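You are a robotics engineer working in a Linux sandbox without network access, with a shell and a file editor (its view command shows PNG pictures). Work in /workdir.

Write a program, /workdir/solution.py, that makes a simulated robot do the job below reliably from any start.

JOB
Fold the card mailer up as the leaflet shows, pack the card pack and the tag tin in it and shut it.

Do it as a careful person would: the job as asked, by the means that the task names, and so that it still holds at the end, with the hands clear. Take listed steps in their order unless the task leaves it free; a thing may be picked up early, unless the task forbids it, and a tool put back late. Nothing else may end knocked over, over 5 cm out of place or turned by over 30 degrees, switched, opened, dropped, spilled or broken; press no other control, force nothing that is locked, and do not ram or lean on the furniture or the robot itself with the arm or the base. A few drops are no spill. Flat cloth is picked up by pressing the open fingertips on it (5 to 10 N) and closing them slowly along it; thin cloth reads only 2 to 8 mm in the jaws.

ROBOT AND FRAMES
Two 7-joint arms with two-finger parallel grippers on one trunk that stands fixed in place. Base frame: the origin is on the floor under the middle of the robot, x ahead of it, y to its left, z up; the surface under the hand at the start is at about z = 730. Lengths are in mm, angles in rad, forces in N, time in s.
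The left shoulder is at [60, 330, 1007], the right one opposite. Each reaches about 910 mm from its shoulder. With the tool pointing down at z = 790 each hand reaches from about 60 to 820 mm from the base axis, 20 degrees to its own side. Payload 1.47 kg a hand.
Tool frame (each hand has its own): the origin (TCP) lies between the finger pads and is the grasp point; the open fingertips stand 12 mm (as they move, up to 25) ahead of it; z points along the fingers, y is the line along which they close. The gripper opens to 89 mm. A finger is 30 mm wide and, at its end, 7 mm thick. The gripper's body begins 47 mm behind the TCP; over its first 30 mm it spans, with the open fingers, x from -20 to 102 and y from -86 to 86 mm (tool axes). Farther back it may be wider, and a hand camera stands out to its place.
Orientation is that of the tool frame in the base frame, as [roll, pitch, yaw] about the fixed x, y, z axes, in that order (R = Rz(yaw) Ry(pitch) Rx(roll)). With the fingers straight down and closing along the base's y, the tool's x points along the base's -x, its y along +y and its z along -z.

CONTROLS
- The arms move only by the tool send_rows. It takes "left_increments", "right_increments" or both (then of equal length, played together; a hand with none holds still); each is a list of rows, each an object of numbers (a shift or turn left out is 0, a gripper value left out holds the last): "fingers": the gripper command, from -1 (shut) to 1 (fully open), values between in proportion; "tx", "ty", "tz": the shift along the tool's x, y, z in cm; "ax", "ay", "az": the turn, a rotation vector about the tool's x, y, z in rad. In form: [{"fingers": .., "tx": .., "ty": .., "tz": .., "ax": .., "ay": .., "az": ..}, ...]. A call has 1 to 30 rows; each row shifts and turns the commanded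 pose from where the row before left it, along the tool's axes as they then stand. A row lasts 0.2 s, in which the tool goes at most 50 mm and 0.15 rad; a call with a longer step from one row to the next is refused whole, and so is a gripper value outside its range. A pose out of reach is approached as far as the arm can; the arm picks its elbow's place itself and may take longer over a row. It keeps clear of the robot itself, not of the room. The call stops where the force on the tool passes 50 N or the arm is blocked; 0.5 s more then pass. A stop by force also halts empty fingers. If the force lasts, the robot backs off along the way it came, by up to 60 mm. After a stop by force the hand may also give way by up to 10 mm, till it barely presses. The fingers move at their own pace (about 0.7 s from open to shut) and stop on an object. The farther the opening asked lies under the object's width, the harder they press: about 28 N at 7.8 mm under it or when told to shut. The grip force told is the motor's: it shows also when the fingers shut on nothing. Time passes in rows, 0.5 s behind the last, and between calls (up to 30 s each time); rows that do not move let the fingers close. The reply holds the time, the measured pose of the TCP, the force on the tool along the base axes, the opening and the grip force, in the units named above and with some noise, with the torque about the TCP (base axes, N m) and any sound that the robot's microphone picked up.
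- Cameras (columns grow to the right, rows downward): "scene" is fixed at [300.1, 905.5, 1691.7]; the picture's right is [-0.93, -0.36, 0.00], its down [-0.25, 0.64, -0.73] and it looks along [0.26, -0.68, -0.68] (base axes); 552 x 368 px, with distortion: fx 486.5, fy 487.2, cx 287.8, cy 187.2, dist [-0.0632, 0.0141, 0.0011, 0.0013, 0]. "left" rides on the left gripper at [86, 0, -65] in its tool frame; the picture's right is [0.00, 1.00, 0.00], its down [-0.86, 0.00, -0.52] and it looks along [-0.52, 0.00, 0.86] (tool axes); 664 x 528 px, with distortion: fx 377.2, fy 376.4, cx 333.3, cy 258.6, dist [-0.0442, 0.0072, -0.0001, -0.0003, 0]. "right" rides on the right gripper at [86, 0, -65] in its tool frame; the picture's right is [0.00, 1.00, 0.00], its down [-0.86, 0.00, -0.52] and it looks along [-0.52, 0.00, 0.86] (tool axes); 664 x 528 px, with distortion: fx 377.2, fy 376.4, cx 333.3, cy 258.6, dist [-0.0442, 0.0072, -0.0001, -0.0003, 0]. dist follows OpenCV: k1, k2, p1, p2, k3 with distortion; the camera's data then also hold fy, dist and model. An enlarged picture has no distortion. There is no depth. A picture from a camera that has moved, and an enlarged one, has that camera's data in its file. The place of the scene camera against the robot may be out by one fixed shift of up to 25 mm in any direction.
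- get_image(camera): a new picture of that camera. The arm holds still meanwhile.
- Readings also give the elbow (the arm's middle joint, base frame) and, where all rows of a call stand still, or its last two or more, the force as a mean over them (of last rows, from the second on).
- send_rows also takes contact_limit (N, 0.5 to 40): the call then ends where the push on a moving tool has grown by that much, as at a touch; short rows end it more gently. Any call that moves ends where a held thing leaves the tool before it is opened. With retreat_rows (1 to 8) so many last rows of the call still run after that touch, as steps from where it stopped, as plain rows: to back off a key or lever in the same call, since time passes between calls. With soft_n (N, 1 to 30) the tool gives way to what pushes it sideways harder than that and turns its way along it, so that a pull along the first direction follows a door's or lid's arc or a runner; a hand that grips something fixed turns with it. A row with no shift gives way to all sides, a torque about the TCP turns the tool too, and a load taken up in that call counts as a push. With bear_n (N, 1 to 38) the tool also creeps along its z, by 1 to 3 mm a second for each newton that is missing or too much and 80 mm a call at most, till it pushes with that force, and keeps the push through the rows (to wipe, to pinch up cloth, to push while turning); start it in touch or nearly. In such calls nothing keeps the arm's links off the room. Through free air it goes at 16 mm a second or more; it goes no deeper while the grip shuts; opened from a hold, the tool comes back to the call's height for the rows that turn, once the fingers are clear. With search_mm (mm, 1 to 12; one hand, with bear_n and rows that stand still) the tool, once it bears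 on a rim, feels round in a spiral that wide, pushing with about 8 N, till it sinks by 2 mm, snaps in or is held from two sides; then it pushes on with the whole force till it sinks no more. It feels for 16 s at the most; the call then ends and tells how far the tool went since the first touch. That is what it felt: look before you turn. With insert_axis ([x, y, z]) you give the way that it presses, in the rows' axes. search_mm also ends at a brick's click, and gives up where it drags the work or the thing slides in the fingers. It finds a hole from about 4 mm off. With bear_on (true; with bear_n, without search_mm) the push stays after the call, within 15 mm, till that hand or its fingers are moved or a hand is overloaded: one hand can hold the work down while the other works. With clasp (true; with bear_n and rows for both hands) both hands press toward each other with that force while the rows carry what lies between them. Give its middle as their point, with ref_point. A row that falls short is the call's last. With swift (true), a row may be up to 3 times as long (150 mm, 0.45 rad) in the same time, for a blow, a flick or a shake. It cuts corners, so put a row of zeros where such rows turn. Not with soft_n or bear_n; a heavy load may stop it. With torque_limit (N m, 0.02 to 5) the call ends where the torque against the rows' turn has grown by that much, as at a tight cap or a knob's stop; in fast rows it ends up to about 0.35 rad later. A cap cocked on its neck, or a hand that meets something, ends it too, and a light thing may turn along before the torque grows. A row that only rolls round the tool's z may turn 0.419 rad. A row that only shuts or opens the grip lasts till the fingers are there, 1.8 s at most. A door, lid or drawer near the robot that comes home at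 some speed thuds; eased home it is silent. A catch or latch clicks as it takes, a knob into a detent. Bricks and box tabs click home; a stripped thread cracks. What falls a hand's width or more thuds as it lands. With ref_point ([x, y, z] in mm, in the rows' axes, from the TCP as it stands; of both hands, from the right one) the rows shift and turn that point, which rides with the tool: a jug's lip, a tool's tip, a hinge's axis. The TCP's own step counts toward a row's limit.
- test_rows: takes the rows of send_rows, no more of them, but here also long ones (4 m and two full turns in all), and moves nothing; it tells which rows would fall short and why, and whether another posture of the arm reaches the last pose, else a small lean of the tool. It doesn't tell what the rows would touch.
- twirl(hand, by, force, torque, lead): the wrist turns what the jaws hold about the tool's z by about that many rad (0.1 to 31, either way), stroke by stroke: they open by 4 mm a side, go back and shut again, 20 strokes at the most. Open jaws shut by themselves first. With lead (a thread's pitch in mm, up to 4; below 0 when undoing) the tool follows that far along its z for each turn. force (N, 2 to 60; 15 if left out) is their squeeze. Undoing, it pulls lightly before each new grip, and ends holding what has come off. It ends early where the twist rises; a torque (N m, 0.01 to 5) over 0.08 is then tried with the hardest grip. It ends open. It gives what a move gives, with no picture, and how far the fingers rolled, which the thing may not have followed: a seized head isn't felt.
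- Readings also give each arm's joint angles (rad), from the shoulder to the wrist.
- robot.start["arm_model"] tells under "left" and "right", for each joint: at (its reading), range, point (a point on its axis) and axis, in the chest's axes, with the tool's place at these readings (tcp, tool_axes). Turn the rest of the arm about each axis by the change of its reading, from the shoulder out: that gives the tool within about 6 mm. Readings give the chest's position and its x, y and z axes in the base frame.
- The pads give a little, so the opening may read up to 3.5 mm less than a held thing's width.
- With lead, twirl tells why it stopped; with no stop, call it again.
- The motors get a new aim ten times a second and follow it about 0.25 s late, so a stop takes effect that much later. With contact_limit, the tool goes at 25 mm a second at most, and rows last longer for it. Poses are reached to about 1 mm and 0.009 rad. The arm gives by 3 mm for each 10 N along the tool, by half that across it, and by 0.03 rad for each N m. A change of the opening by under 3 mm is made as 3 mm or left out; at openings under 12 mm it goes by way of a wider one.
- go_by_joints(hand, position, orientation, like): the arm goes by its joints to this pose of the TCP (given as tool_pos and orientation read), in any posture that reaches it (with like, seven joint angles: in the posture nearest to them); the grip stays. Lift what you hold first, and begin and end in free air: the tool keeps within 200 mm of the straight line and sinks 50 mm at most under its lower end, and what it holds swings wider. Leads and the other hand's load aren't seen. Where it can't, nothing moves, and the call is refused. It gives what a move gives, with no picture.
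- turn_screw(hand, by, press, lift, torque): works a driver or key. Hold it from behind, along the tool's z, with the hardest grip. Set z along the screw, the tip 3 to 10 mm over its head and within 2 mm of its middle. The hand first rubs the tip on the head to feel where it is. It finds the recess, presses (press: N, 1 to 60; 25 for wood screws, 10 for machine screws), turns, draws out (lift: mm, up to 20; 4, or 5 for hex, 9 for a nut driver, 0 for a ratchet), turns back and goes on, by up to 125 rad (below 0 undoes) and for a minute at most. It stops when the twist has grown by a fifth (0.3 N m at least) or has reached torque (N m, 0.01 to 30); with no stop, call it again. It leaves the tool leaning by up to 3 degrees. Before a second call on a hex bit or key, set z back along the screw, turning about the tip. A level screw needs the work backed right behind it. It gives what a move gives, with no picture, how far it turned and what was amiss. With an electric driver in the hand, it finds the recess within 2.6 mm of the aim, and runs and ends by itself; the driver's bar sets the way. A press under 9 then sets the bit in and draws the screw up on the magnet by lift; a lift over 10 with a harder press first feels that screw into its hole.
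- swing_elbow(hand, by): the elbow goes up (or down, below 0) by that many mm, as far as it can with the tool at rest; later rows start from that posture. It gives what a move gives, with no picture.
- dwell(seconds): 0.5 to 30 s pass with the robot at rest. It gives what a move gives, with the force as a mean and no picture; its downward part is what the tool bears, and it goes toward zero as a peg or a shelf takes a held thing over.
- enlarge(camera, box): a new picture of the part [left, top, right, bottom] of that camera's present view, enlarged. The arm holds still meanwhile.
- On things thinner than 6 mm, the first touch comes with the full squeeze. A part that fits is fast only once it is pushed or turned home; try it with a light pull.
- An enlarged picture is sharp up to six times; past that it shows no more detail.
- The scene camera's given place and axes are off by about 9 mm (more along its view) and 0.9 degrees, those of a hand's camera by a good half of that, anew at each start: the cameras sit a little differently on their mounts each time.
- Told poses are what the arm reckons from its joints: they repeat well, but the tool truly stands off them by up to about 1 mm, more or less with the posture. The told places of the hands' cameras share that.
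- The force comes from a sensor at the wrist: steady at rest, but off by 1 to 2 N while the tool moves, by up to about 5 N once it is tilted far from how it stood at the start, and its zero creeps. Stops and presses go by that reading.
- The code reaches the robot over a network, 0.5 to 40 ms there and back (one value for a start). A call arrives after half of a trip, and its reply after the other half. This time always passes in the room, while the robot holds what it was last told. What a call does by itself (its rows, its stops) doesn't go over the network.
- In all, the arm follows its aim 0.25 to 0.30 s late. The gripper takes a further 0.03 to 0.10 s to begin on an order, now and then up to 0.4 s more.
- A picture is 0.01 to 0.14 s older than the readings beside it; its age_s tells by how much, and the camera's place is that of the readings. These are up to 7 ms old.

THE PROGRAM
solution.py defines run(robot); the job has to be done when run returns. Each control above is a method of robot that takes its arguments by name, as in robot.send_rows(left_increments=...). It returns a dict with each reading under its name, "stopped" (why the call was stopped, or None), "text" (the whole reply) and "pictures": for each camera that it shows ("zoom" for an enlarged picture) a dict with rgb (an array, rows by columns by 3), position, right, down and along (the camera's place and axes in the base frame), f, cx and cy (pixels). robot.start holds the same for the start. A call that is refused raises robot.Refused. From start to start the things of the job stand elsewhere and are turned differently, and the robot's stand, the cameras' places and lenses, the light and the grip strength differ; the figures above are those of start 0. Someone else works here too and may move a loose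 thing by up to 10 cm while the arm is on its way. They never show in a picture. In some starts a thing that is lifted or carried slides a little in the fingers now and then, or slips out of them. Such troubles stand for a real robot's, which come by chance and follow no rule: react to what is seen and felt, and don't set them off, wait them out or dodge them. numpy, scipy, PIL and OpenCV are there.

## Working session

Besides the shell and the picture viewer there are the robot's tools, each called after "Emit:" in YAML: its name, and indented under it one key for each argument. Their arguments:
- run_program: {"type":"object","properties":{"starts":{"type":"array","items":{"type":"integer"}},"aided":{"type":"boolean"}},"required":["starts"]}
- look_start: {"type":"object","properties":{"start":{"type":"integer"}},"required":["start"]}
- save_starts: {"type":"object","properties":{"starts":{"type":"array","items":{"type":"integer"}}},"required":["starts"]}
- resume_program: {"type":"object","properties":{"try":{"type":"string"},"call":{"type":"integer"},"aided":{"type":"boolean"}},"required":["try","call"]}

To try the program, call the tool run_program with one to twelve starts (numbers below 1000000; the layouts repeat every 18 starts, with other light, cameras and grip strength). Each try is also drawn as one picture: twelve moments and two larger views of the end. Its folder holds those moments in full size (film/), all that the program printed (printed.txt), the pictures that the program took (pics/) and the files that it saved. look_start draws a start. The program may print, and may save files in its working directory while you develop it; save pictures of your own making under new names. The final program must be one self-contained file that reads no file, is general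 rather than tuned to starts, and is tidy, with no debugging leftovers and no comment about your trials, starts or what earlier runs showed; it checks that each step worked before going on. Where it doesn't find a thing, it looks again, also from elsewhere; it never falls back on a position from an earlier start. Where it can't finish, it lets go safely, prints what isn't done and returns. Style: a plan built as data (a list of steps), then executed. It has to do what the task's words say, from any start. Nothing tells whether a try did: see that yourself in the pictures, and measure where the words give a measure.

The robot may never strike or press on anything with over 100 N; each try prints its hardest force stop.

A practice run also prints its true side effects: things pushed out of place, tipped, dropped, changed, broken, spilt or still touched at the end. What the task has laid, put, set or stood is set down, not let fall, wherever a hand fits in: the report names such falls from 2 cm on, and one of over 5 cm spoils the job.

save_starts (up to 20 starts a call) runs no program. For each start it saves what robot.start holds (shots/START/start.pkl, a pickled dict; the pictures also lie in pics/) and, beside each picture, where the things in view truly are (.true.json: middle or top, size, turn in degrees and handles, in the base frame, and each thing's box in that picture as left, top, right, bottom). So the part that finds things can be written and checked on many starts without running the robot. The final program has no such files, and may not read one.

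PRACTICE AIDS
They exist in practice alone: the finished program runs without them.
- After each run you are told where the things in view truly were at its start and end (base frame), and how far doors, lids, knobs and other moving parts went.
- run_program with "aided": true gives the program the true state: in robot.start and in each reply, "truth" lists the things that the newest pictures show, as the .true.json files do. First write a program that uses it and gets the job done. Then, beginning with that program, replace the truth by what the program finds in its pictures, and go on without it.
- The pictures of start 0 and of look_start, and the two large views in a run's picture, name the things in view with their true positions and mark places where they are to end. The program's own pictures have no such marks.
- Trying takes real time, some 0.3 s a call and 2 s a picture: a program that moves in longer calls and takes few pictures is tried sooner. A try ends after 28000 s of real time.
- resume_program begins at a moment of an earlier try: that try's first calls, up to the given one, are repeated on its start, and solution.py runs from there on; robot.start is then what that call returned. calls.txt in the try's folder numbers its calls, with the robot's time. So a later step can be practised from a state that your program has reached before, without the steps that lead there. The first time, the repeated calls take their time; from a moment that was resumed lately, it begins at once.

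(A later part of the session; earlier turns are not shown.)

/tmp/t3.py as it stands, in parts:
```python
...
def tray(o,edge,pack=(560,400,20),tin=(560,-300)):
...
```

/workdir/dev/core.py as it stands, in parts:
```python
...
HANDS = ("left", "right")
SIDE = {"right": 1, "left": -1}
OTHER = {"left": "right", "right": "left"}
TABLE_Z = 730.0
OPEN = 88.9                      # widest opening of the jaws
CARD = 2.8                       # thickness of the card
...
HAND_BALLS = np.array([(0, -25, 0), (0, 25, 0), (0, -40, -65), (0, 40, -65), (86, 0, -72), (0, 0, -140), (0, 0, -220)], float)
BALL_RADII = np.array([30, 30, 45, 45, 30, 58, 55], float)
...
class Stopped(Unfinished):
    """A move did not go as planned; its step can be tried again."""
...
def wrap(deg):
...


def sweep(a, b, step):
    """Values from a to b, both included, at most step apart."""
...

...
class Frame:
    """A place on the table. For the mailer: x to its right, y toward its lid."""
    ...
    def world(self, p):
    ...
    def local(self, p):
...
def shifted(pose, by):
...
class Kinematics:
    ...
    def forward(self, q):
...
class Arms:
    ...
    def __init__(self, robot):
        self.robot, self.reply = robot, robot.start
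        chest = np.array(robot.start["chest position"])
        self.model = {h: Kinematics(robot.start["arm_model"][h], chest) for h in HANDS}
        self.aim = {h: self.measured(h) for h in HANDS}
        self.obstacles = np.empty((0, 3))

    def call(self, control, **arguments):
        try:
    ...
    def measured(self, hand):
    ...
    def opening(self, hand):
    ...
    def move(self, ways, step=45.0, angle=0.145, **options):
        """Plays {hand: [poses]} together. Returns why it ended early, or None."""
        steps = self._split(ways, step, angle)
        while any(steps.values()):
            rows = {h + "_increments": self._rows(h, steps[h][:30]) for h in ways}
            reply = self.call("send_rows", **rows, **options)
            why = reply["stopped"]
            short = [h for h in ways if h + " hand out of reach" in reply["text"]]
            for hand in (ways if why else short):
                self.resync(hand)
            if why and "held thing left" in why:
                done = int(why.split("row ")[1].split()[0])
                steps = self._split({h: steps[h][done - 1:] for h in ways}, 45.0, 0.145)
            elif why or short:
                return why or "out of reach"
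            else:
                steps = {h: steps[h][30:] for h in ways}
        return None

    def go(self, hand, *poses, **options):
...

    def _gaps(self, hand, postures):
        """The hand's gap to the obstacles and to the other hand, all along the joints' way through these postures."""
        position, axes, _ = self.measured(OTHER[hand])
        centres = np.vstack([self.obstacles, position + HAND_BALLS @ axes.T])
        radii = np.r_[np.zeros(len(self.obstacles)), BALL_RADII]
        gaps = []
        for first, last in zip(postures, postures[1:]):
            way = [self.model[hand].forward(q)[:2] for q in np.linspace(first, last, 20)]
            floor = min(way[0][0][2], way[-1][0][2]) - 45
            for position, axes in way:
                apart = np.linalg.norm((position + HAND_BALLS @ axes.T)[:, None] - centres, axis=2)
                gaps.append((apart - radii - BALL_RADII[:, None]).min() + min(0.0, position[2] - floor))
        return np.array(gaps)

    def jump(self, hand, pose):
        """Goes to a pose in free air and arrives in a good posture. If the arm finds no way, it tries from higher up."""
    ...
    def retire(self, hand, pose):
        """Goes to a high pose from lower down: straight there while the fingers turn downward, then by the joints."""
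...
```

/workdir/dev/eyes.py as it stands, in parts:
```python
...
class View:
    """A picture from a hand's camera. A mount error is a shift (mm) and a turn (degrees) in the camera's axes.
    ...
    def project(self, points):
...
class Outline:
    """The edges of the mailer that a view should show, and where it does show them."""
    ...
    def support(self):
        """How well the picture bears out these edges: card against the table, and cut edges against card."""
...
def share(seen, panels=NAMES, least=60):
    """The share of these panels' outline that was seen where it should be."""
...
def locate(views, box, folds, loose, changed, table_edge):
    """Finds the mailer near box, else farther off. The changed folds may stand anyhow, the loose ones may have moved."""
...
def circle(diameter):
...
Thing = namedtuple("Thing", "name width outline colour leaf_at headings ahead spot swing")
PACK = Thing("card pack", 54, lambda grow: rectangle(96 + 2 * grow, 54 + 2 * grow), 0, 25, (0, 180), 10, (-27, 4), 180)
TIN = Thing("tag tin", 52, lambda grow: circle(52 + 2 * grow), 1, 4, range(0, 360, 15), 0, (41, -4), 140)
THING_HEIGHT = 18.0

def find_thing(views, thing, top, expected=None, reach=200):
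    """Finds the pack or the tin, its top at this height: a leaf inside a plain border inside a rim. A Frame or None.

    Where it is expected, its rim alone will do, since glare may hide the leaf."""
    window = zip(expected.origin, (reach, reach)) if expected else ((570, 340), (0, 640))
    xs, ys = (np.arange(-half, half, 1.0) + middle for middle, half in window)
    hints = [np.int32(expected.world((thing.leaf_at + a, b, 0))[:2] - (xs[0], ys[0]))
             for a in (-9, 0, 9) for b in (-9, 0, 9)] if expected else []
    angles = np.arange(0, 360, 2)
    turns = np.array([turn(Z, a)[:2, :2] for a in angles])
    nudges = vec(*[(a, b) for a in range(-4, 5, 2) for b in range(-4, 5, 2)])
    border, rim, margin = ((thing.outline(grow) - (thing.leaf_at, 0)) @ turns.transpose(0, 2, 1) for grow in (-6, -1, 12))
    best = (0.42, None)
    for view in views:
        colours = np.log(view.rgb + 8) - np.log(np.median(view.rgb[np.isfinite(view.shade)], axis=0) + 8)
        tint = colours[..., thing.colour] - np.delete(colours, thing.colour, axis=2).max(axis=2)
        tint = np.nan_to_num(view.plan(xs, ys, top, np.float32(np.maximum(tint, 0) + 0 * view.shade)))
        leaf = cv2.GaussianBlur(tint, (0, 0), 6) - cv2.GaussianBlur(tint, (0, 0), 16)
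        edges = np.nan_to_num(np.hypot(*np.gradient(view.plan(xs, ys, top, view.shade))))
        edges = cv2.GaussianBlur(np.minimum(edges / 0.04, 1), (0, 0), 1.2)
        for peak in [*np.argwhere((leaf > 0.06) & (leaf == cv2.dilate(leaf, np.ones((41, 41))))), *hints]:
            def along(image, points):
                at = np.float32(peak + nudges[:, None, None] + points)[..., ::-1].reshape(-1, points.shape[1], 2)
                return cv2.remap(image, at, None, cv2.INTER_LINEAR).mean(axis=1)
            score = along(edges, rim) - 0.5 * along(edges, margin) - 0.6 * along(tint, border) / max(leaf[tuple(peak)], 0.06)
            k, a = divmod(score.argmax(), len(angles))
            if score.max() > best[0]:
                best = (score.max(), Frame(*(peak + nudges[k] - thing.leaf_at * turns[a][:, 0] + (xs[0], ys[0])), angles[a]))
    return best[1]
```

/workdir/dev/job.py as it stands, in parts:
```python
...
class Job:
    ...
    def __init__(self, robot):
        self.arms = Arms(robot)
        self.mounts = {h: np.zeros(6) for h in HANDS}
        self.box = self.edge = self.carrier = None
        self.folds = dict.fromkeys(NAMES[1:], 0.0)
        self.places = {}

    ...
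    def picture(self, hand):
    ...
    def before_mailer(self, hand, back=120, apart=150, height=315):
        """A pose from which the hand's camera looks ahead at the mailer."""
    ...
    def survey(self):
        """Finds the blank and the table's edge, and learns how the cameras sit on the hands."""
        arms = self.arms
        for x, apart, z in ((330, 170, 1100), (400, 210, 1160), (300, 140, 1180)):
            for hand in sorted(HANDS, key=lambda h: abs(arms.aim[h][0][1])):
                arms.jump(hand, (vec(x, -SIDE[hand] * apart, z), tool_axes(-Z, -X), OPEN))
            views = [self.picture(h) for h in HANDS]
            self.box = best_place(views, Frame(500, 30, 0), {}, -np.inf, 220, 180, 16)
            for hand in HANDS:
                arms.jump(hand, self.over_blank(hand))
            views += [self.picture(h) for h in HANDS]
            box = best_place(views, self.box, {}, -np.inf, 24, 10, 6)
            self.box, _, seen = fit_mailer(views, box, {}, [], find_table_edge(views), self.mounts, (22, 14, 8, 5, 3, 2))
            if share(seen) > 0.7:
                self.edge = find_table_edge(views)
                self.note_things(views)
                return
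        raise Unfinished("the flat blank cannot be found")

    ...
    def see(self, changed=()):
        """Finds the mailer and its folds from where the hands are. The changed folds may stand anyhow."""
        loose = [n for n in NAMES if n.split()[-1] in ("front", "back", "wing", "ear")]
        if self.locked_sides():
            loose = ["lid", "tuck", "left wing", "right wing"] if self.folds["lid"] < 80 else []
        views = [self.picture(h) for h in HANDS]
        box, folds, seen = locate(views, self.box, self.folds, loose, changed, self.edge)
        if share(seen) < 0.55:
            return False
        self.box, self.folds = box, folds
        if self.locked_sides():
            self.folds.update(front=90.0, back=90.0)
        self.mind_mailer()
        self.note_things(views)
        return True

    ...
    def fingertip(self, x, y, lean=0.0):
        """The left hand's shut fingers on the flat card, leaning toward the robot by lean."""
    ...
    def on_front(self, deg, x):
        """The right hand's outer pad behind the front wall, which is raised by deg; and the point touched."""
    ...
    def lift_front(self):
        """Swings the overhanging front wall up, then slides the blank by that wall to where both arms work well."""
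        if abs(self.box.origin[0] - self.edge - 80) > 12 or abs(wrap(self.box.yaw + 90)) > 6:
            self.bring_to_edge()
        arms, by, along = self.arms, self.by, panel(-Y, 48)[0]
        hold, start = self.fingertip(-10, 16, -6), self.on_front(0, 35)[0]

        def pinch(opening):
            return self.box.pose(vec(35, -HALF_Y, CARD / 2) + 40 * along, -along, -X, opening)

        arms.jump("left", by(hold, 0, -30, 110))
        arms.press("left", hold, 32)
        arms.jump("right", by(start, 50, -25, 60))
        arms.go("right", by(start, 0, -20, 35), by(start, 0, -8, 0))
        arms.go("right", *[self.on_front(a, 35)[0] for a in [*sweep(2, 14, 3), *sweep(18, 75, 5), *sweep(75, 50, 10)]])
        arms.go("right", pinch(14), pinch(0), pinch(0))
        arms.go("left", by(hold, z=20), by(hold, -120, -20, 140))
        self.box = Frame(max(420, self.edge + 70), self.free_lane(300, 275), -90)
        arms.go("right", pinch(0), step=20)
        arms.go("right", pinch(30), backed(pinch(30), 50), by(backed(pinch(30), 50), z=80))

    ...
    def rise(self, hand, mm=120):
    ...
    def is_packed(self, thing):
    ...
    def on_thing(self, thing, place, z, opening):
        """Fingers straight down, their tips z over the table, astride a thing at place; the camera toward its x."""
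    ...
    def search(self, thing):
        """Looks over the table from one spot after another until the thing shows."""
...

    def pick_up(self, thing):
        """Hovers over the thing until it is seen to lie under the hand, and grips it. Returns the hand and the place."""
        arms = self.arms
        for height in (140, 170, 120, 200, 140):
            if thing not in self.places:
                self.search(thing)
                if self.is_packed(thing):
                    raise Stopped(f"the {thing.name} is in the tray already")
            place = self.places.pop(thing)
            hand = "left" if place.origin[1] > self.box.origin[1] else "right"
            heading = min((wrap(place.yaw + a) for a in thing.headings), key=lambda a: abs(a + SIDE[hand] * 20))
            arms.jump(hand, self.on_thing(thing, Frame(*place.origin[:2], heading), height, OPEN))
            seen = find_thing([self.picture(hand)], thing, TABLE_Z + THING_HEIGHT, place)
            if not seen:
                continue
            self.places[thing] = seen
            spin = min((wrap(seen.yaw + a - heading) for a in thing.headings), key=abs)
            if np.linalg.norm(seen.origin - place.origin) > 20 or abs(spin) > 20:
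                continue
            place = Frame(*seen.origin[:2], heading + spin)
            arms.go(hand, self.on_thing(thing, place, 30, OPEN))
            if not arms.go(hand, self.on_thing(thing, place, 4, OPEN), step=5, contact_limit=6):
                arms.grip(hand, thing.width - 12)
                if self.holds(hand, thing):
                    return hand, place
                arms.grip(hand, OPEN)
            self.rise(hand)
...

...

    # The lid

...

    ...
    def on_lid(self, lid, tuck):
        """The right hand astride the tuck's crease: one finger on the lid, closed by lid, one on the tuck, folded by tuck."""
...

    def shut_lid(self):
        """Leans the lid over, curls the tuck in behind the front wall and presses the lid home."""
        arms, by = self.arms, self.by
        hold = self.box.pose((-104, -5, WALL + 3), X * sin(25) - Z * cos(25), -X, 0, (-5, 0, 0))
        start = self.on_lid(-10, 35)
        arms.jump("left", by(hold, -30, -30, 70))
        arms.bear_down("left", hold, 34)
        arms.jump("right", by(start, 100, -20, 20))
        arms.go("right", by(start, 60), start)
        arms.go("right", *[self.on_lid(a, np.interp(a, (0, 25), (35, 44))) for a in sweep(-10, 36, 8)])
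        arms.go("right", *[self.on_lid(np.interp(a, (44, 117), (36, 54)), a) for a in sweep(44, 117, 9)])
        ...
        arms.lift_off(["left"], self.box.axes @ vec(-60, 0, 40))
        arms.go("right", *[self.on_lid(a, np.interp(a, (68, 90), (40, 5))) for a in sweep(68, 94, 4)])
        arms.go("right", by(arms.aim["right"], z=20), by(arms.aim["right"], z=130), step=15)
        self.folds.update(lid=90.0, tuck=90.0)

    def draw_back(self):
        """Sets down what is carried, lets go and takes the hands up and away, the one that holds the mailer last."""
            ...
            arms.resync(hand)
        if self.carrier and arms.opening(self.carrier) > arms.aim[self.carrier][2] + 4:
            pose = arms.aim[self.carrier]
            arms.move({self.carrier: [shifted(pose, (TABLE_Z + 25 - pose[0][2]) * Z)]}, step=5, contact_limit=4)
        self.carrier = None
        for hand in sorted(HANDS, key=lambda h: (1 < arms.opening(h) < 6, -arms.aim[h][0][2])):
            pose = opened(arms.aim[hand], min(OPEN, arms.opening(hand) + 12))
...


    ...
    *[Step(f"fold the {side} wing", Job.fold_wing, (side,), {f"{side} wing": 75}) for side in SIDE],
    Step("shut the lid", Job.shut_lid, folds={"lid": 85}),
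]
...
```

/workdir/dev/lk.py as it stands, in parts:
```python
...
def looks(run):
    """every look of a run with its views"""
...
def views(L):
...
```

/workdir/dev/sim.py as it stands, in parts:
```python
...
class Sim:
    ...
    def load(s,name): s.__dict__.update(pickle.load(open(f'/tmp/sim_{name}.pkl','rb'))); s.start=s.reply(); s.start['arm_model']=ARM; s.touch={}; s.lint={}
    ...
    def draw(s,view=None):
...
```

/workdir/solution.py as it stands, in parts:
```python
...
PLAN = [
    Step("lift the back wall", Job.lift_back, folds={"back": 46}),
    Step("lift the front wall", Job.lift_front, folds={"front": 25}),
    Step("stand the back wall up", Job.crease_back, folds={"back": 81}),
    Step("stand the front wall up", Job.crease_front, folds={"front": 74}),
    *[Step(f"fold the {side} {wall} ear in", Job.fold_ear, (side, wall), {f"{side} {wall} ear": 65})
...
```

```bash
cd /workdir; cat > /tmp/p3.py <<'E'
from lk import *
import re
tiles=[]
for st in (0,1,2,4,5,6,8,10):
    run=f'041_start{st}'; L=looks(run)[-1]; lines=open(f'/workdir/runs/{run}/log.txt').read().splitlines()
    js=[(f,json.load(open(f))) for f in sorted(glob.glob(f'/workdir/runs/{run}/pics/*t.json'))]
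    for th,key,h in ((PACK,'ack','left'),(TIN,'tin','right')):
        l=[x for x in lines if 'pack:1194' in x and key+'=' in x][-1]; p=np.array(eval(re.search(key+r'=(\[.*?\])',l)[1]),float)
        f,j=min(((f,j) for f,j in js if f.endswith(h+'.json')),key=lambda a:np.linalg.norm(np.array(a[1]['position'])-p-(-70,0,85)))
        j={k:np.array(v) if isinstance(v,list) else v for k,v in j.items()}
        v=View(h,{**j,'rgb':cv2.imread(f[:-5]+'.png')[:,:,::-1]},L['mounts'][h])
        r=find_thing([v],th,834,Frame(p[0],p[1],180 if th is PACK else 140),90)
        print(st,key,r and (r.origin-p)[:2],p[2],end=' | ')
        if st in (1,6):
            im=v.picture['rgb'][:,:,::-1].copy()
            for fr,c in ((Frame(*p[:2],r.yaw),(0,255,0)),(r,(0,0,255))):
                for q in v.project(fr.world(np.c_[th.outline(0),np.full(len(th.outline(0)),104)])): cv2.circle(im,tuple(map(int,q)),2,c,-1)
            tiles.append(cv2.resize(im,None,fx=.7,fy=.7))
    print()
cv2.imwrite('/tmp/p3.png',np.vstack([np.hstack(tiles[:2]),np.hstack(tiles[2:])]))
E
dev/r /tmp/p3.py
```

```text
0 ack None 824.0 | 0 tin [-12.71  -1.5 ] 824.0 | 
1 ack None 824.0 | Traceback (most recent call last):
  File "/tmp/p3.py", line 16, in <module>
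    for fr,c in ((Frame(*p[:2],r.yaw),(0,255,0)),(r,(0,0,255))):
                               ^^^^^
AttributeError: 'NoneType' object has no attribute 'yaw'
```

View /tmp/p3.png

```text
The path /tmp/p3.png does not exist. Please provide a valid path.
```

```bash
cd /workdir; sed -i 's/for fr,c in ((Frame(\*p\[:2\],r.yaw),(0,255,0)),(r,(0,0,255))):/for fr,c in ((Frame(*p[:2],0),(0,255,0)),(r,(0,0,255)))[:2 if r else 1]:/' /tmp/p3.py; sed -i 's/Frame(\*p\[:2\],0)/Frame(*p[:2],90)/; s/180 if th is PACK else 140/90 if th is PACK else 140/' /tmp/p3.py; dev/r /tmp/p3.py
```

```text
0 ack [-36.  25.] 824.0 | 0 tin [-12.71  -1.5 ] 824.0 | 
1 ack [-37.94  23.26] 824.0 | 1 tin None 826.0 | 
2 ack None 824.0 | 2 tin None 824.0 | 
4 ack None 824.0 | 4 tin None 825.0 | 
5 ack [-33.98  20.13] 823.0 | 5 tin [-11.88   2.39] 824.0 | 
6 ack None 825.0 | 6 tin [-2.04 12.56] 825.0 | 
8 ack None 825.0 | 8 tin [-5.88 -1.78] 826.0 | 
10 ack None 824.0 | 10 tin None 827.0 | 
```

View /tmp/p3.png

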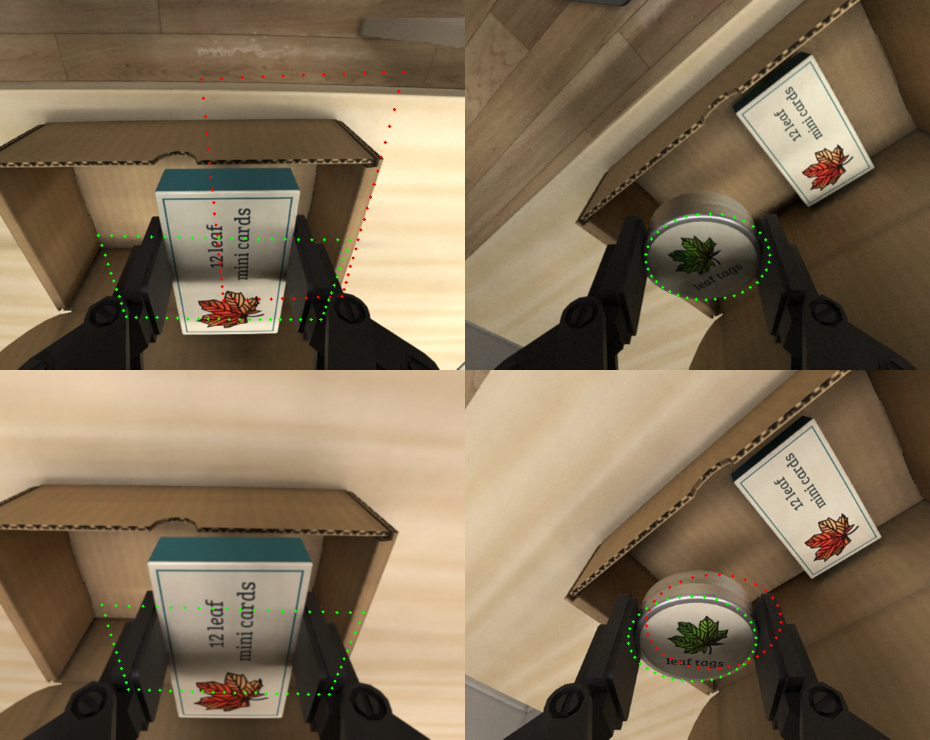

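```bash
cd /workdir; for s in 0 1 2 4 5 6 8 10; do echo == $s; grep -E "(ack|tin)=\[" runs/041_start$s/log.txt | grep -vE " pack:|fold_wing|shut_lid|fold_tuck|hold_front|let_go" | sed -E 's/^([0-9]+ [a-z_]+):[0-9]+.* (ack=[^ ]*)( tin=[^ ]*)?.*/\1 \2\3/; s/^([0-9]+ [a-z_]+):[0-9]+.* (tin=[^ ]*).*/\1 \2/' | head -8 | tr '\n' ';' | cut -c1-420; echo; grep -c "fold_side:1108" runs/041_start$s/log.txt;  grep -hoE "[lr]J[0-9]!|SHORT" runs/041_start$s/log.txt | sort | uniq -c | tr '\n' ' '; done
```

```text
== 0
1 survey ack=[573,360,739]t0 tin=[617,-325,739]t0;385 pinch ack=[487,52,742]t0;

2
      1 lJ5!       2 lJ7!       1 rJ5! == 1
1 survey ack=[575,329,739]t0 tin=[618,-317,739]t0;348 pick_up ack=[576,327,739]t0;

2
      1 lJ5!       2 lJ7!       1 rJ5!       1 rJ7! == 2
1 survey ack=[524,372,739]t0 tin=[546,-242,739]t0;416 pinch ack=[435,61,742]t0;459 pinch ack=[438,64,742]t0;

2
      1 lJ5!       1 rJ5! == 4
1 survey ack=[545,360,739]t0 tin=[565,-277,739]t0;332 pick_up ack=[546,358,739]t0;349 pick_up tin=[599,-280,739]t0;350 pick_up tin=[643,-284,739]t0;401 pinch tin=[422,-16,742]t0;

2
      1 lJ5!       1 rJ4!       2 rJ5! == 5
1 survey ack=[596,290,739]t0 tin=[632,-329,739]t0;13 drag ack=[584,307,739]t0;388 pinch ack=[502,50,742]t0;

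2
      1 lJ5!       2 lJ7!       1 rJ6!       1 rJ7! == 6
1 survey ack=[469,413,739]t0 tin=[519,-233,739]t0;394 pinch tin=[427,-15,742]t0;437 pinch ack=[434,70,742]t0 tin=[430,-10,742]t0;

2
      1 rJ5! == 8
1 survey ack=[531,279,739]t0 tin=[502,-366,739]t0;405 pinch ack=[436,5,742]t0;

3
      2 lJ5!       1 rJ4!       1 rJ5! == 10
1 survey ack=[564,295,739]t0 tin=[530,-338,739]t0;21 drag ack=[565,299,739]t0;29 drag ack=[566,302,739]t0;37 drag ack=[568,306,739]t0;

2
      2 lJ5!       1 rJ4!       7 rJ5! 
```

```bash
cd /workdir; grep -hE "[lr]J[0-9]!" runs/041_start*/log.txt | sed -E 's/^[0-9]+ ([a-z_]+:[0-9]+ [a-z]+).* ([lr]J[0-9]!).*/\1 \2/' | sort | uniq -c; for s in 0 1 2 4 5 6 8 10; do grep -h LOOK runs/041_start$s/log.txt | grep -oE " s[01]\.[0-9]+" | sort | head -1; done | tr '\n' ' '; grep -h LOOK runs/041_start*/log.txt | grep -oE "\b[a-z]+=-?[0-9]+/-?[0-9]+" | awk -F'[=/]' '{d=$2-$3; if(d<0)d=-d; if(d>m[$1])m[$1]=d; if(!($1 in lo)||$2<lo[$1])lo[$1]=$2; if($2>hi[$1])hi[$1]=$2} END{for(k in m)print k,"err",m[k],"seen",lo[k],hi[k]}' | tr '\n' ';'; echo; grep -h LOOK runs/041_start*/log.txt | grep -oE "d=-?[0-9]+,-?[0-9]+,-?[0-9]+" | sort | uniq -c | sort -n | head -8 | tr '\n' ' '; grep -hE "fold_wing|shut_lid|fold_tuck" runs/041_start10/log.txt | sed -E 's/ +/ /g; s/-0([, ])/0\1/g; s/ (ack|tin)=[^ ]*//g' | cut -c1-120
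```

```text
      1 fold_ear:1001 sr rJ5!
      2 fold_ear:1002 sl rJ5!
      1 fold_side:1104 sl lJ5!
      3 lift_front:897 gr rJ4!
      1 look:787 gl rJ5!
      8 look:787 sl lJ5!
      6 look:787 sl lJ7!
      2 look:787 sl rJ5!
      8 look:787 sr rJ5!
      1 look:787 sr rJ6!
      2 shut_lid:1268 sr rJ7!
 s0.88  s0.95  s0.75  s0.83  s0.74  s0.76  s0.74  s0.93 llw err 4 seen 80 91;fw err 6 seen 6 87;lfe err 3 seen 86 94;rbe err 2 seen 86 94;low err  seen 90 90;l err 5 seen 96 96;rlw err 7 seen 1 92;rfe err 2 seen 86 90;row err  seen 90 90;bw err 1 seen 54 99;tf err 2 seen 48 51;lbe err 7 seen -47 97;
      1 d=-1,-2,0       1 d=-1,0,1       1 d=-2,-1,0       1 d=0,-2,1       1 d=0,0,1       1 d=0,1,-1       1 d=0,2,1       1 d=1,1,0 426 fold_tuck:1219 sr d=-1,0,0 lw2.8 
427 fold_tuck:1219 gr d=-1,0,0 t1 lw2.8 
428 fold_tuck:1219 gr d=-1,0,0 t1 lw2.8 
429 fold_tuck:1220 sr d=-1,0,0 t1 lw2.8 
431 fold_tuck:1222 sr d=-1,1,0 t1 tf=54 r-4,0,1 lw3.1 rw3.1 
450 fold_wing:1242 gr d=-1,0,0 t1 r-2,-1,2 lw2.8 
451 fold_wing:1242 gr d=-2,0,0 t1 r-1,-1,2 lw2.8 
452 fold_wing:1243 sr d=-5,1,1 t1 rlw=167 l-3,-1,-2 r2,0,2 lw3.1 
453 fold_wing:1244 sr d=-2,0,0 t1 bw=90 l=0 rlw=86 lw2.8 
469 fold_wing:1242 gl d=0,1,0 t1 rw2.8 
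470 fold_wing:1242 gl d=0,1,0 t1 rw2.8 
471 fold_wing:1243 sl d=3,2,0 t1 llw=169 l-3,1,0 r3,-1,0 rw3.1 
472 fold_wing:1244 sl d=1,1,0 t1 llw=87 rw2.8 
483 shut_lid:1263 gl d=0,0,-1 
484 shut_lid:1263 gl d=0,0,-1 
485 shut_lid:1264 sl d=0,0,-1 
486 shut_lid:1264 sl d=0,0,-1 l-1,-2,9 
487 shut_lid:1264 sl d=0,0,-1 l-2,-5,16 
488 shut_lid:1264 sl d=0,0,-1 l-4,-7,23 
489 shut_lid:1264 sl d=0,0,-1 l-2,-6,29 
490 shut_lid:1264 sl d=0,0,-1 l-2,-6,31 
491 shut_lid:1264 sl d=0,0,-1 l-1,-3,31 
492 shut_lid:1264 sl d=0,0,-1 l-2,-4,34 
493 shut_lid:1264 sl d=0,0,-1 l-2,-4,34 
494 shut_lid:1265 sr d=0,0,-1 l-2,-4,33 
495 shut_lid:1265 gr d=0,0,-1 l-1,-2,32 r-2,-1,1 
496 shut_lid:1265 gr d=0,0,-1 l-2,-4,34 
497 shut_lid:1266 sr d=0,0,-1 l0,-2,32 r-2,-1,1 
498 shut_lid:1267 sr d=0,0,-1 l=33 l-3,-1,32 r1,0,2 
499 shut_lid:1268 sr d=0,1,-1 tf=116 l=54 llw=89 rlw=88 l-4,-2,33 r-1,-3,3 
500 shut_lid:1269 sr d=0,1,-1 l=66 l-4,-2,32 
501 shut_lid:1270 sr d=0,1,-1 tf=103 l-5,-2,32 
502 shut_lid:1271 sl d=0,1,-1 
503 shut_lid:1271 sl d=0,1,-1 
504 shut_lid:1272 sr d=1,0,-1 tf=88 l=91 r-1,0,10 
505 shut_lid:1273 sr d=1,0,-1 
```

```bash
cd /workdir; cat > /tmp/p4.py <<'E'
from lk import *
for run in [f'041_start{s}' for s in (0,1,2,4,5,6,8,10)]+['037_start7','037_start9']:
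    L=looks(run)[-1]; V=views(L); ch=['lid','tuck','left wing','right wing']
    b,f,seen=locate(V,Frame(*L['box']),L['folds'],[],ch,L['edge'])
    sup=lambda **k:round(sum(Outline(v,b,{**f,**{a.replace('_',' '):x for a,x in k.items()}},L['edge']).support() for v in V),1)
    print(run,[round(f[n]) for n in ch],round(share(seen),2),'lid',[sup(lid=a) for a in (70,80,85,90,96)],'tuck',[sup(tuck=a) for a in (40,60,70,80,90)],'wing',[sup(left_wing=a) for a in (0,40,60,75,90)])
E
dev/r /tmp/p4.py | sed 's/np.float[0-9]*(\([^)]*\))/\1/g'
```

```text
041_start0 [96, 83, 84, 104] 0.97 lid [12.4, 17.4, 17.8, 19.7, 24.5] tuck [15.8, 16.0, 13.2, 21.6, 21.0] wing [19.6, 21.8, 22.6, 24.2, 24.4]
041_start1 [96, 83, 84, 88] 0.98 lid [13.1, 17.5, 17.9, 19.8, 24.3] tuck [13.3, 10.5, 12.5, 21.5, 20.9] wing [19.7, 21.9, 22.7, 24.2, 24.3]
041_start2 [96, 83, 88, 92] 0.82 lid [13.5, 17.7, 18.0, 19.6, 24.0] tuck [10.3, 10.9, 13.2, 21.1, 20.5] wing [18.5, 21.5, 22.1, 23.6, 23.9]
041_start4 [96, 83, 88, 88] 0.96 lid [12.9, 17.7, 17.7, 21.4, 24.0] tuck [12.9, 9.8, 11.4, 21.1, 20.5] wing [18.8, 21.3, 22.1, 23.6, 24.0]
041_start5 [96, 83, 92, 88] 0.78 lid [12.7, 17.2, 17.7, 17.5, 22.1] tuck [14.7, 11.1, 14.5, 20.9, 20.3] wing [16.1, 19.8, 20.4, 21.7, 22.0]
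041_start6 [96, 83, 84, 88] 0.96 lid [13.3, 17.3, 17.6, 19.6, 22.7] tuck [11.7, 9.8, 9.8, 19.9, 19.3] wing [17.9, 20.4, 21.1, 22.6, 22.6]
041_start8 [96, 83, 92, 88] 0.79 lid [13.3, 17.3, 17.5, 17.7, 23.9] tuck [12.8, 10.0, 12.2, 21.0, 20.4] wing [18.6, 21.3, 22.0, 23.6, 23.8]
041_start10 [96, 83, 84, 88] 0.98 lid [13.1, 17.5, 17.9, 19.8, 24.3] tuck [13.3, 10.5, 12.5, 21.5, 20.9] wing [19.7, 21.9, 22.7, 24.2, 24.3]
037_start7 [96, 83, 84, 112] 0.94 lid [13.7, 16.8, 17.3, 19.2, 22.0] tuck [12.0, 11.9, 14.7, 20.9, 20.2] wing [17.4, 19.0, 20.0, 21.7, 22.0]
037_start9 [81, 83, 84, 100] 0.72 lid [9.7, 12.3, 11.9, 11.5, 11.7] tuck [11.2, 11.9, 11.9, 12.4, 12.5] wing [8.0, 8.2, 10.7, 12.4, 12.5]
```

```bash
cd /workdir; cat > /tmp/p5.py <<'E'
from lk import *
L=looks('037_start9')[-1]; V=views(L); print(L['box'],L['got'][0],L['got'][1]['lid'],L['T']['lid']['centre'],L['T']['front wall']['centre'])
b,f,seen=locate(V,Frame(*L['box']),L['folds'],[],['lid','tuck','left wing','right wing'],L['edge']); print(b.origin,b.yaw,f['lid'])
cv2.imwrite('/tmp/p5.png',np.hstack([draw(v,b,f,L['edge'])[60:420,60:600] for v in V]))
E
dev/r /tmp/p5.py
```

```text
(np.float64(481.3090609817671), np.float64(83.6533974603901), np.float64(-88.3828970043932)) (np.float64(476.30732640148153), np.float64(77.28213475196269), np.float64(-86.92192003274182)) 85.54929577464789 [478.0, 79.0, 792.0] [416.0, 76.0, 763.0]
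[476.37  77.42 730.  ] -87.03231316982517 81.07042253521126
```

View /tmp/p5.png

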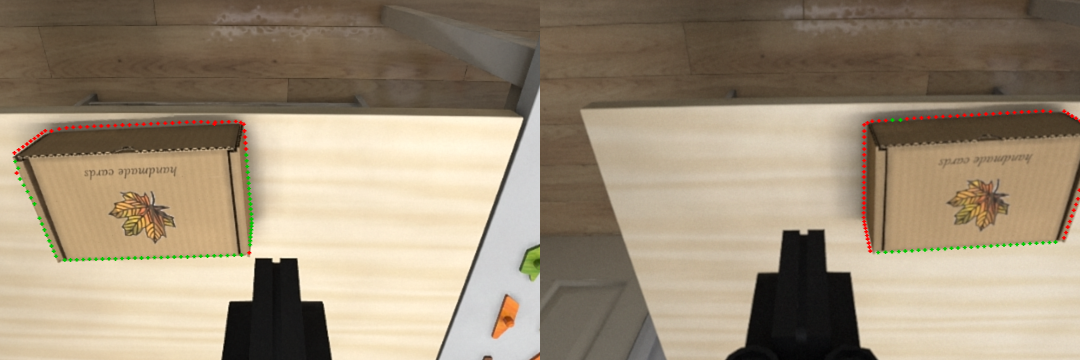

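```bash
cd /workdir/dev; mkdir -p old/v041; cp core.py eyes.py job.py old/v041/; python3 - <<'E'
def sub(f,a,b):
    s=open(f).read(); assert s.count(a)==1,(f,a,s.count(a)); open(f,'w').write(s.replace(a,b))
# front wall: meet it from below
sub('job.py','self.fingertip(-10, 16, -6), self.on_front(0, 35)[0]','self.fingertip(-10, 16, -6), self.on_front(-7, 35)[0]')
sub('job.py','''        arms.jump("right", by(start, 50, -25, 60))
        arms.go("right", by(start, 0, -20, 35), by(start, 0, -8, 0))
        arms.go("right", *[self.on_front(a, 35)[0] for a in [*sweep(2, 14, 3), *sweep(18, 75, 5), *sweep(75, 50, 10)]])
''','''        arms.jump("right", by(start, 50, -25, 68))
        arms.go("right", by(start, 0, -24, 40), by(start, 0, -12, 0), start)
        arms.go("right", *[self.on_front(a, 35)[0] for a in [*sweep(-7, 14, 3), *sweep(18, 75, 5), *sweep(75, 50, 10)]])
''')
# carrying
sub('core.py','''        self.obstacles = np.empty((0, 3))
''','''        self.obstacles = np.empty((0, 3))
        self.carrier = None
''')
sub('core.py','''        """Plays {hand: [poses]} together. Returns why it ended early, or None."""''','''        """Plays {hand: [poses]} together. Returns why it ended early, or None.

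        A flap that slides out of the jaws does not end the move; a carried thing that does so ends it."""''')
sub('core.py','''if why and "held thing left" in why:''','''if why and "held thing left" in why and not self.carrier:''')
sub('core.py','''    def _gaps(self, hand, postures):
        """The hand's gap to the obstacles and to the other hand, all along the joints' way through these postures."""
        position, axes, _ = self.measured(OTHER[hand])
        centres = np.vstack([self.obstacles, position + HAND_BALLS @ axes.T])
        radii = np.r_[np.zeros(len(self.obstacles)), BALL_RADII]
        gaps = []
        for first, last in zip(postures, postures[1:]):
            way = [self.model[hand].forward(q)[:2] for q in np.linspace(first, last, 20)]
            floor = min(way[0][0][2], way[-1][0][2]) - 45
            for position, axes in way:
                apart = np.linalg.norm((position + HAND_BALLS @ axes.T)[:, None] - centres, axis=2)
                gaps.append((apart - radii - BALL_RADII[:, None]).min() + min(0.0, position[2] - floor))
        return np.array(gaps)
''','''    def gap(self, hand, pose):
        """The hand's gap, in this pose, to the obstacles and to the other hand."""
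        position, axes, _ = self.measured(OTHER[hand])
        centres = np.vstack([self.obstacles, position + HAND_BALLS @ axes.T])
        radii = np.r_[np.zeros(len(self.obstacles)), BALL_RADII]
        apart = np.linalg.norm((pose[0] + HAND_BALLS @ pose[1].T)[:, None] - centres, axis=2)
        return (apart - radii - BALL_RADII[:, None]).min()

    def _gaps(self, hand, postures):
        """The gaps all along the joints' way through these postures; a dip under both ends counts against them."""
        gaps = []
        for first, last in zip(postures, postures[1:]):
            way = [self.model[hand].forward(q)[:2] for q in np.linspace(first, last, 20)]
            floor = min(way[0][0][2], way[-1][0][2]) - 45
            gaps += [self.gap(hand, pose) + min(0.0, pose[0][2] - floor) for pose in way]
        return np.array(gaps)
''')
sub('job.py','self.box = self.edge = self.carrier = None','self.box = self.edge = None')
s=open('job.py').read()
a=s.index('    def pick_up(self, thing):'); b=s.index('    # The lid')
s=s[:a]+'''    def grip_heading(self, hand, thing, place):
        """The hand's turn for gripping a thing: easy on the wrist and clear of the mailer."""
        def cost(heading):
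            pose = self.on_thing(thing, Frame(*place.origin[:2], heading), 4, OPEN)
            return abs(heading + SIDE[hand] * 20) - 4 * min(self.arms.gap(hand, pose), 15)
        return min((wrap(place.yaw + a) for a in thing.headings), key=cost)

    def pick_up(self, thing):
        """Hovers over the thing until it is seen to lie under the hand, and grips it. Returns the hand and the place."""
        arms = self.arms
        for height in (140, 170, 120, 200, 140):
            if thing not in self.places:
                self.search(thing)
            if self.is_packed(thing):
                raise Stopped(f"the {thing.name} is in the tray already")
            place = self.places.pop(thing)
            hand = "left" if place.origin[1] > self.box.origin[1] else "right"
            heading = self.grip_heading(hand, thing, place)
            arms.jump(hand, self.on_thing(thing, Frame(*place.origin[:2], heading), height, OPEN))
            seen = find_thing([self.picture(hand)], thing, TABLE_Z + THING_HEIGHT, place)
            if not seen:
                continue
            self.places[thing] = seen
            spin = min((wrap(seen.yaw + a - heading) for a in thing.headings), key=abs)
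            if np.linalg.norm(seen.origin - place.origin) > 20 or abs(spin) > 20:
                continue
            place = Frame(*seen.origin[:2], heading + spin)
            arms.go(hand, self.on_thing(thing, place, 30, OPEN))
            if not arms.go(hand, self.on_thing(thing, place, 4, OPEN), step=5, contact_limit=6):
                arms.grip(hand, thing.width - 12)
                if self.holds(hand, thing):
                    return hand, place
                arms.grip(hand, OPEN)
            self.rise(hand)
        raise Stopped(f"the {thing.name} cannot be gripped")

    def holds(self, hand, thing):
        return abs(self.arms.opening(hand) - thing.width) < 6

    def pack(self, thing):
        """Carries a thing low to the tray, lifts it over the wall and sets it down inside."""
        arms, grip = self.arms, thing.width - 12
        hand, start = self.pick_up(thing)
        s, arms.carrier = SIDE[hand], hand
        del self.places[thing]
        last = self.box.yaw + 90 + s * thing.swing

        def pose(x, y, z, heading):
            return self.on_thing(thing, Frame(*self.box.world((x, y, 0))[:2], heading), z, grip)

        def carry(*poses, **options):
            why = arms.move({hand: poses}, **options)
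            if not self.holds(hand, thing) or "held thing left" in (why or ""):
                raise Stopped(f"the {thing.name} slipped from the fingers")
            if why and "contact_limit" not in options:
                raise Stopped(f"the {hand} hand was stopped ({why})")

        aside = pose(s * 280, self.box.local(start.origin)[1], 22, start.yaw)
        carry(self.on_thing(thing, start, 22, grip), aside, pose(s * 280, 0, 22, start.yaw), step=25)
        carry(*[pose(s * 280, 0, 22, a) for a in sweep(start.yaw, s * 120, 60)], pose(s * 190, -25, 22, s * 145))
        over_wall = [pose(s * 190, -25, 90, s * 145), pose(*thing.spot, 90, last)]
        carry(*over_wall, step=25)
        carry(pose(*thing.spot, CARD + 1, last), step=5, contact_limit=4)
        if self.box.local(arms.aim[hand][0])[2] > 62:
            carry(*over_wall[::-1], step=25)
            raise Stopped(f"the {thing.name} caught on a wall")
        arms.grip(hand, thing.width + 7)
        arms.carrier = None
        arms.go(hand, self.by(arms.aim[hand], z=100), self.by(arms.aim[hand], s * 30, -80, 140))

'''+s[b:]
open('job.py','w').write(s)
sub('job.py','''        if self.carrier and arms.opening(self.carrier) > arms.aim[self.carrier][2] + 4:
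            pose = arms.aim[self.carrier]
            arms.move({self.carrier: [shifted(pose, (TABLE_Z + 25 - pose[0][2]) * Z)]}, step=5, contact_limit=4)
        self.carrier = None
''','''        if arms.carrier and arms.opening(arms.carrier) > arms.aim[arms.carrier][2] + 6:
            pose = arms.aim[arms.carrier]
            arms.move({arms.carrier: [shifted(pose, (TABLE_Z + 25 - pose[0][2]) * Z)]}, step=5, contact_limit=4)
        arms.carrier = None
''')
sub('eyes.py','''def find_thing(views, thing, top, expected=None, reach=200):''','''def find_thing(views, thing, top, expected=None):''')
sub('eyes.py','''zip(expected.origin, (reach, reach))''','''zip(expected.origin, (200, 200))''')
sub('eyes.py','10, (-27, 4), 180)','10, (-27, 3), 180)')
# lid
sub('job.py','''    def shut_lid(self):
        """Leans the lid over, curls the tuck in behind the front wall and presses the lid home."""
        arms, by = self.arms, self.by
        hold =''','''    def tuck_in(self):
        """Leans the lid over and curls the tuck in behind the front wall, while the left hand pins the tray."""
        arms, by = self.arms, self.by
        hold =''')
sub('job.py','''        arms.go("right", *[self.on_lid(a, np.interp(a, (68, 90), (40, 5))) for a in sweep(68, 94, 4)])
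''','''
    def shut_lid(self):
        """Presses the lid home, once its tuck is in."""
        arms, by = self.arms, self.by
        if self.folds["lid"] < 68 or self.folds["tuck"] < 75:
            self.tuck_in()
        else:
            arms.jump("right", by(self.on_lid(68, 40), z=60))
        arms.go("right", *[self.on_lid(a, np.interp(a, (68, 90), (40, 5))) for a in sweep(68, 94, 4)])
''')
sub('job.py','''folds={"lid": 85}),''','''folds={"lid": 80, "tuck": 75, "left wing": 60, "right wing": 60}),''')
# look
sub('job.py','''            for hand in HANDS:
                self.arms.retire(hand, self.before_mailer(hand, *viewpoint))
            if self.see(changed):
                return
''','''            try:
                for hand in HANDS:
                    self.arms.retire(hand, self.before_mailer(hand, *viewpoint))
            except Stopped:
                self.draw_back()
                continue
            if self.see(changed):
                return
''')
E
sed -n '/def tuck_in/,/def draw_back/p' job.py
```

```text
    def tuck_in(self):
        """Leans the lid over and curls the tuck in behind the front wall, while the left hand pins the tray."""
        arms, by = self.arms, self.by
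        hold = self.box.pose((-104, -5, WALL + 3), X * sin(25) - Z * cos(25), -X, 0, (-5, 0, 0))
        start = self.on_lid(-10, 35)
        arms.jump("left", by(hold, -30, -30, 70))
        arms.bear_down("left", hold, 34)
        arms.jump("right", by(start, 100, -20, 20))
        arms.go("right", by(start, 60), start)
        arms.go("right", *[self.on_lid(a, np.interp(a, (0, 25), (35, 44))) for a in sweep(-10, 36, 8)])
        arms.go("right", *[self.on_lid(np.interp(a, (44, 117), (36, 54)), a) for a in sweep(44, 117, 9)])
        arms.go("right", *[self.on_lid(a, 117) for a in sweep(54, 68, 4)])
        arms.go("right", *[self.on_lid(68, a) for a in sweep(117, 40, 10)])
        arms.lift_off(["left"], self.box.axes @ vec(-60, 0, 40))

    def shut_lid(self):
        """Presses the lid home, once its tuck is in."""
        arms, by = self.arms, self.by
        if self.folds["lid"] < 68 or self.folds["tuck"] < 75:
            self.tuck_in()
        else:
            arms.jump("right", by(self.on_lid(68, 40), z=60))
        arms.go("right", *[self.on_lid(a, np.interp(a, (68, 90), (40, 5))) for a in sweep(68, 94, 4)])
        arms.go("right", by(arms.aim["right"], z=20), by(arms.aim["right"], z=130), step=15)
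        self.folds.update(lid=90.0, tuck=90.0)

    def draw_back(self):
```

```bash
cd /workdir/dev; python3 - <<'E'
s=open('core.py').read()
s='''"""Folds the card mailer as its leaflet shows, packs the card pack and the tag tin in it and shuts it.

The job is the list PLAN at the end. Each step is acted out and then checked with the hands' cameras, which fit a
model of the folded blank to their pictures; a step that is not seen to be done is tried again. Folded card springs
back about half the way, so each crease is bent well past the angle at which it is to stay.
Lengths are in mm, angles in degrees and forces in N.
"""
'''+s
open('core.py','w').write(s)
E
./mk final; cd ..; python3 -m pyflakes solution.py 2>&1 | head; awk 'length>135' solution.py | wc -l; awk '{if(length>m)m=length}END{print m, NR}' solution.py; python3 - <<'E'
import ast,re
s=open('/workdir/solution.py').read(); t=ast.parse(s)
names=[n.name for n in ast.walk(t) if isinstance(n,(ast.FunctionDef,ast.ClassDef))]+[x.id for n in t.body if isinstance(n,ast.Assign) for tg in n.targets for x in ast.walk(tg) if isinstance(x,ast.Name)]
print([n for n in names if len(re.findall(r'\b'+n+r'\b',s))<2])
E
grep -nE "open\(|pickle|truth|start [0-9]|debug" solution.py
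```

```text
python3.13: No module named pyflakes
0
134 1370
['run']
```

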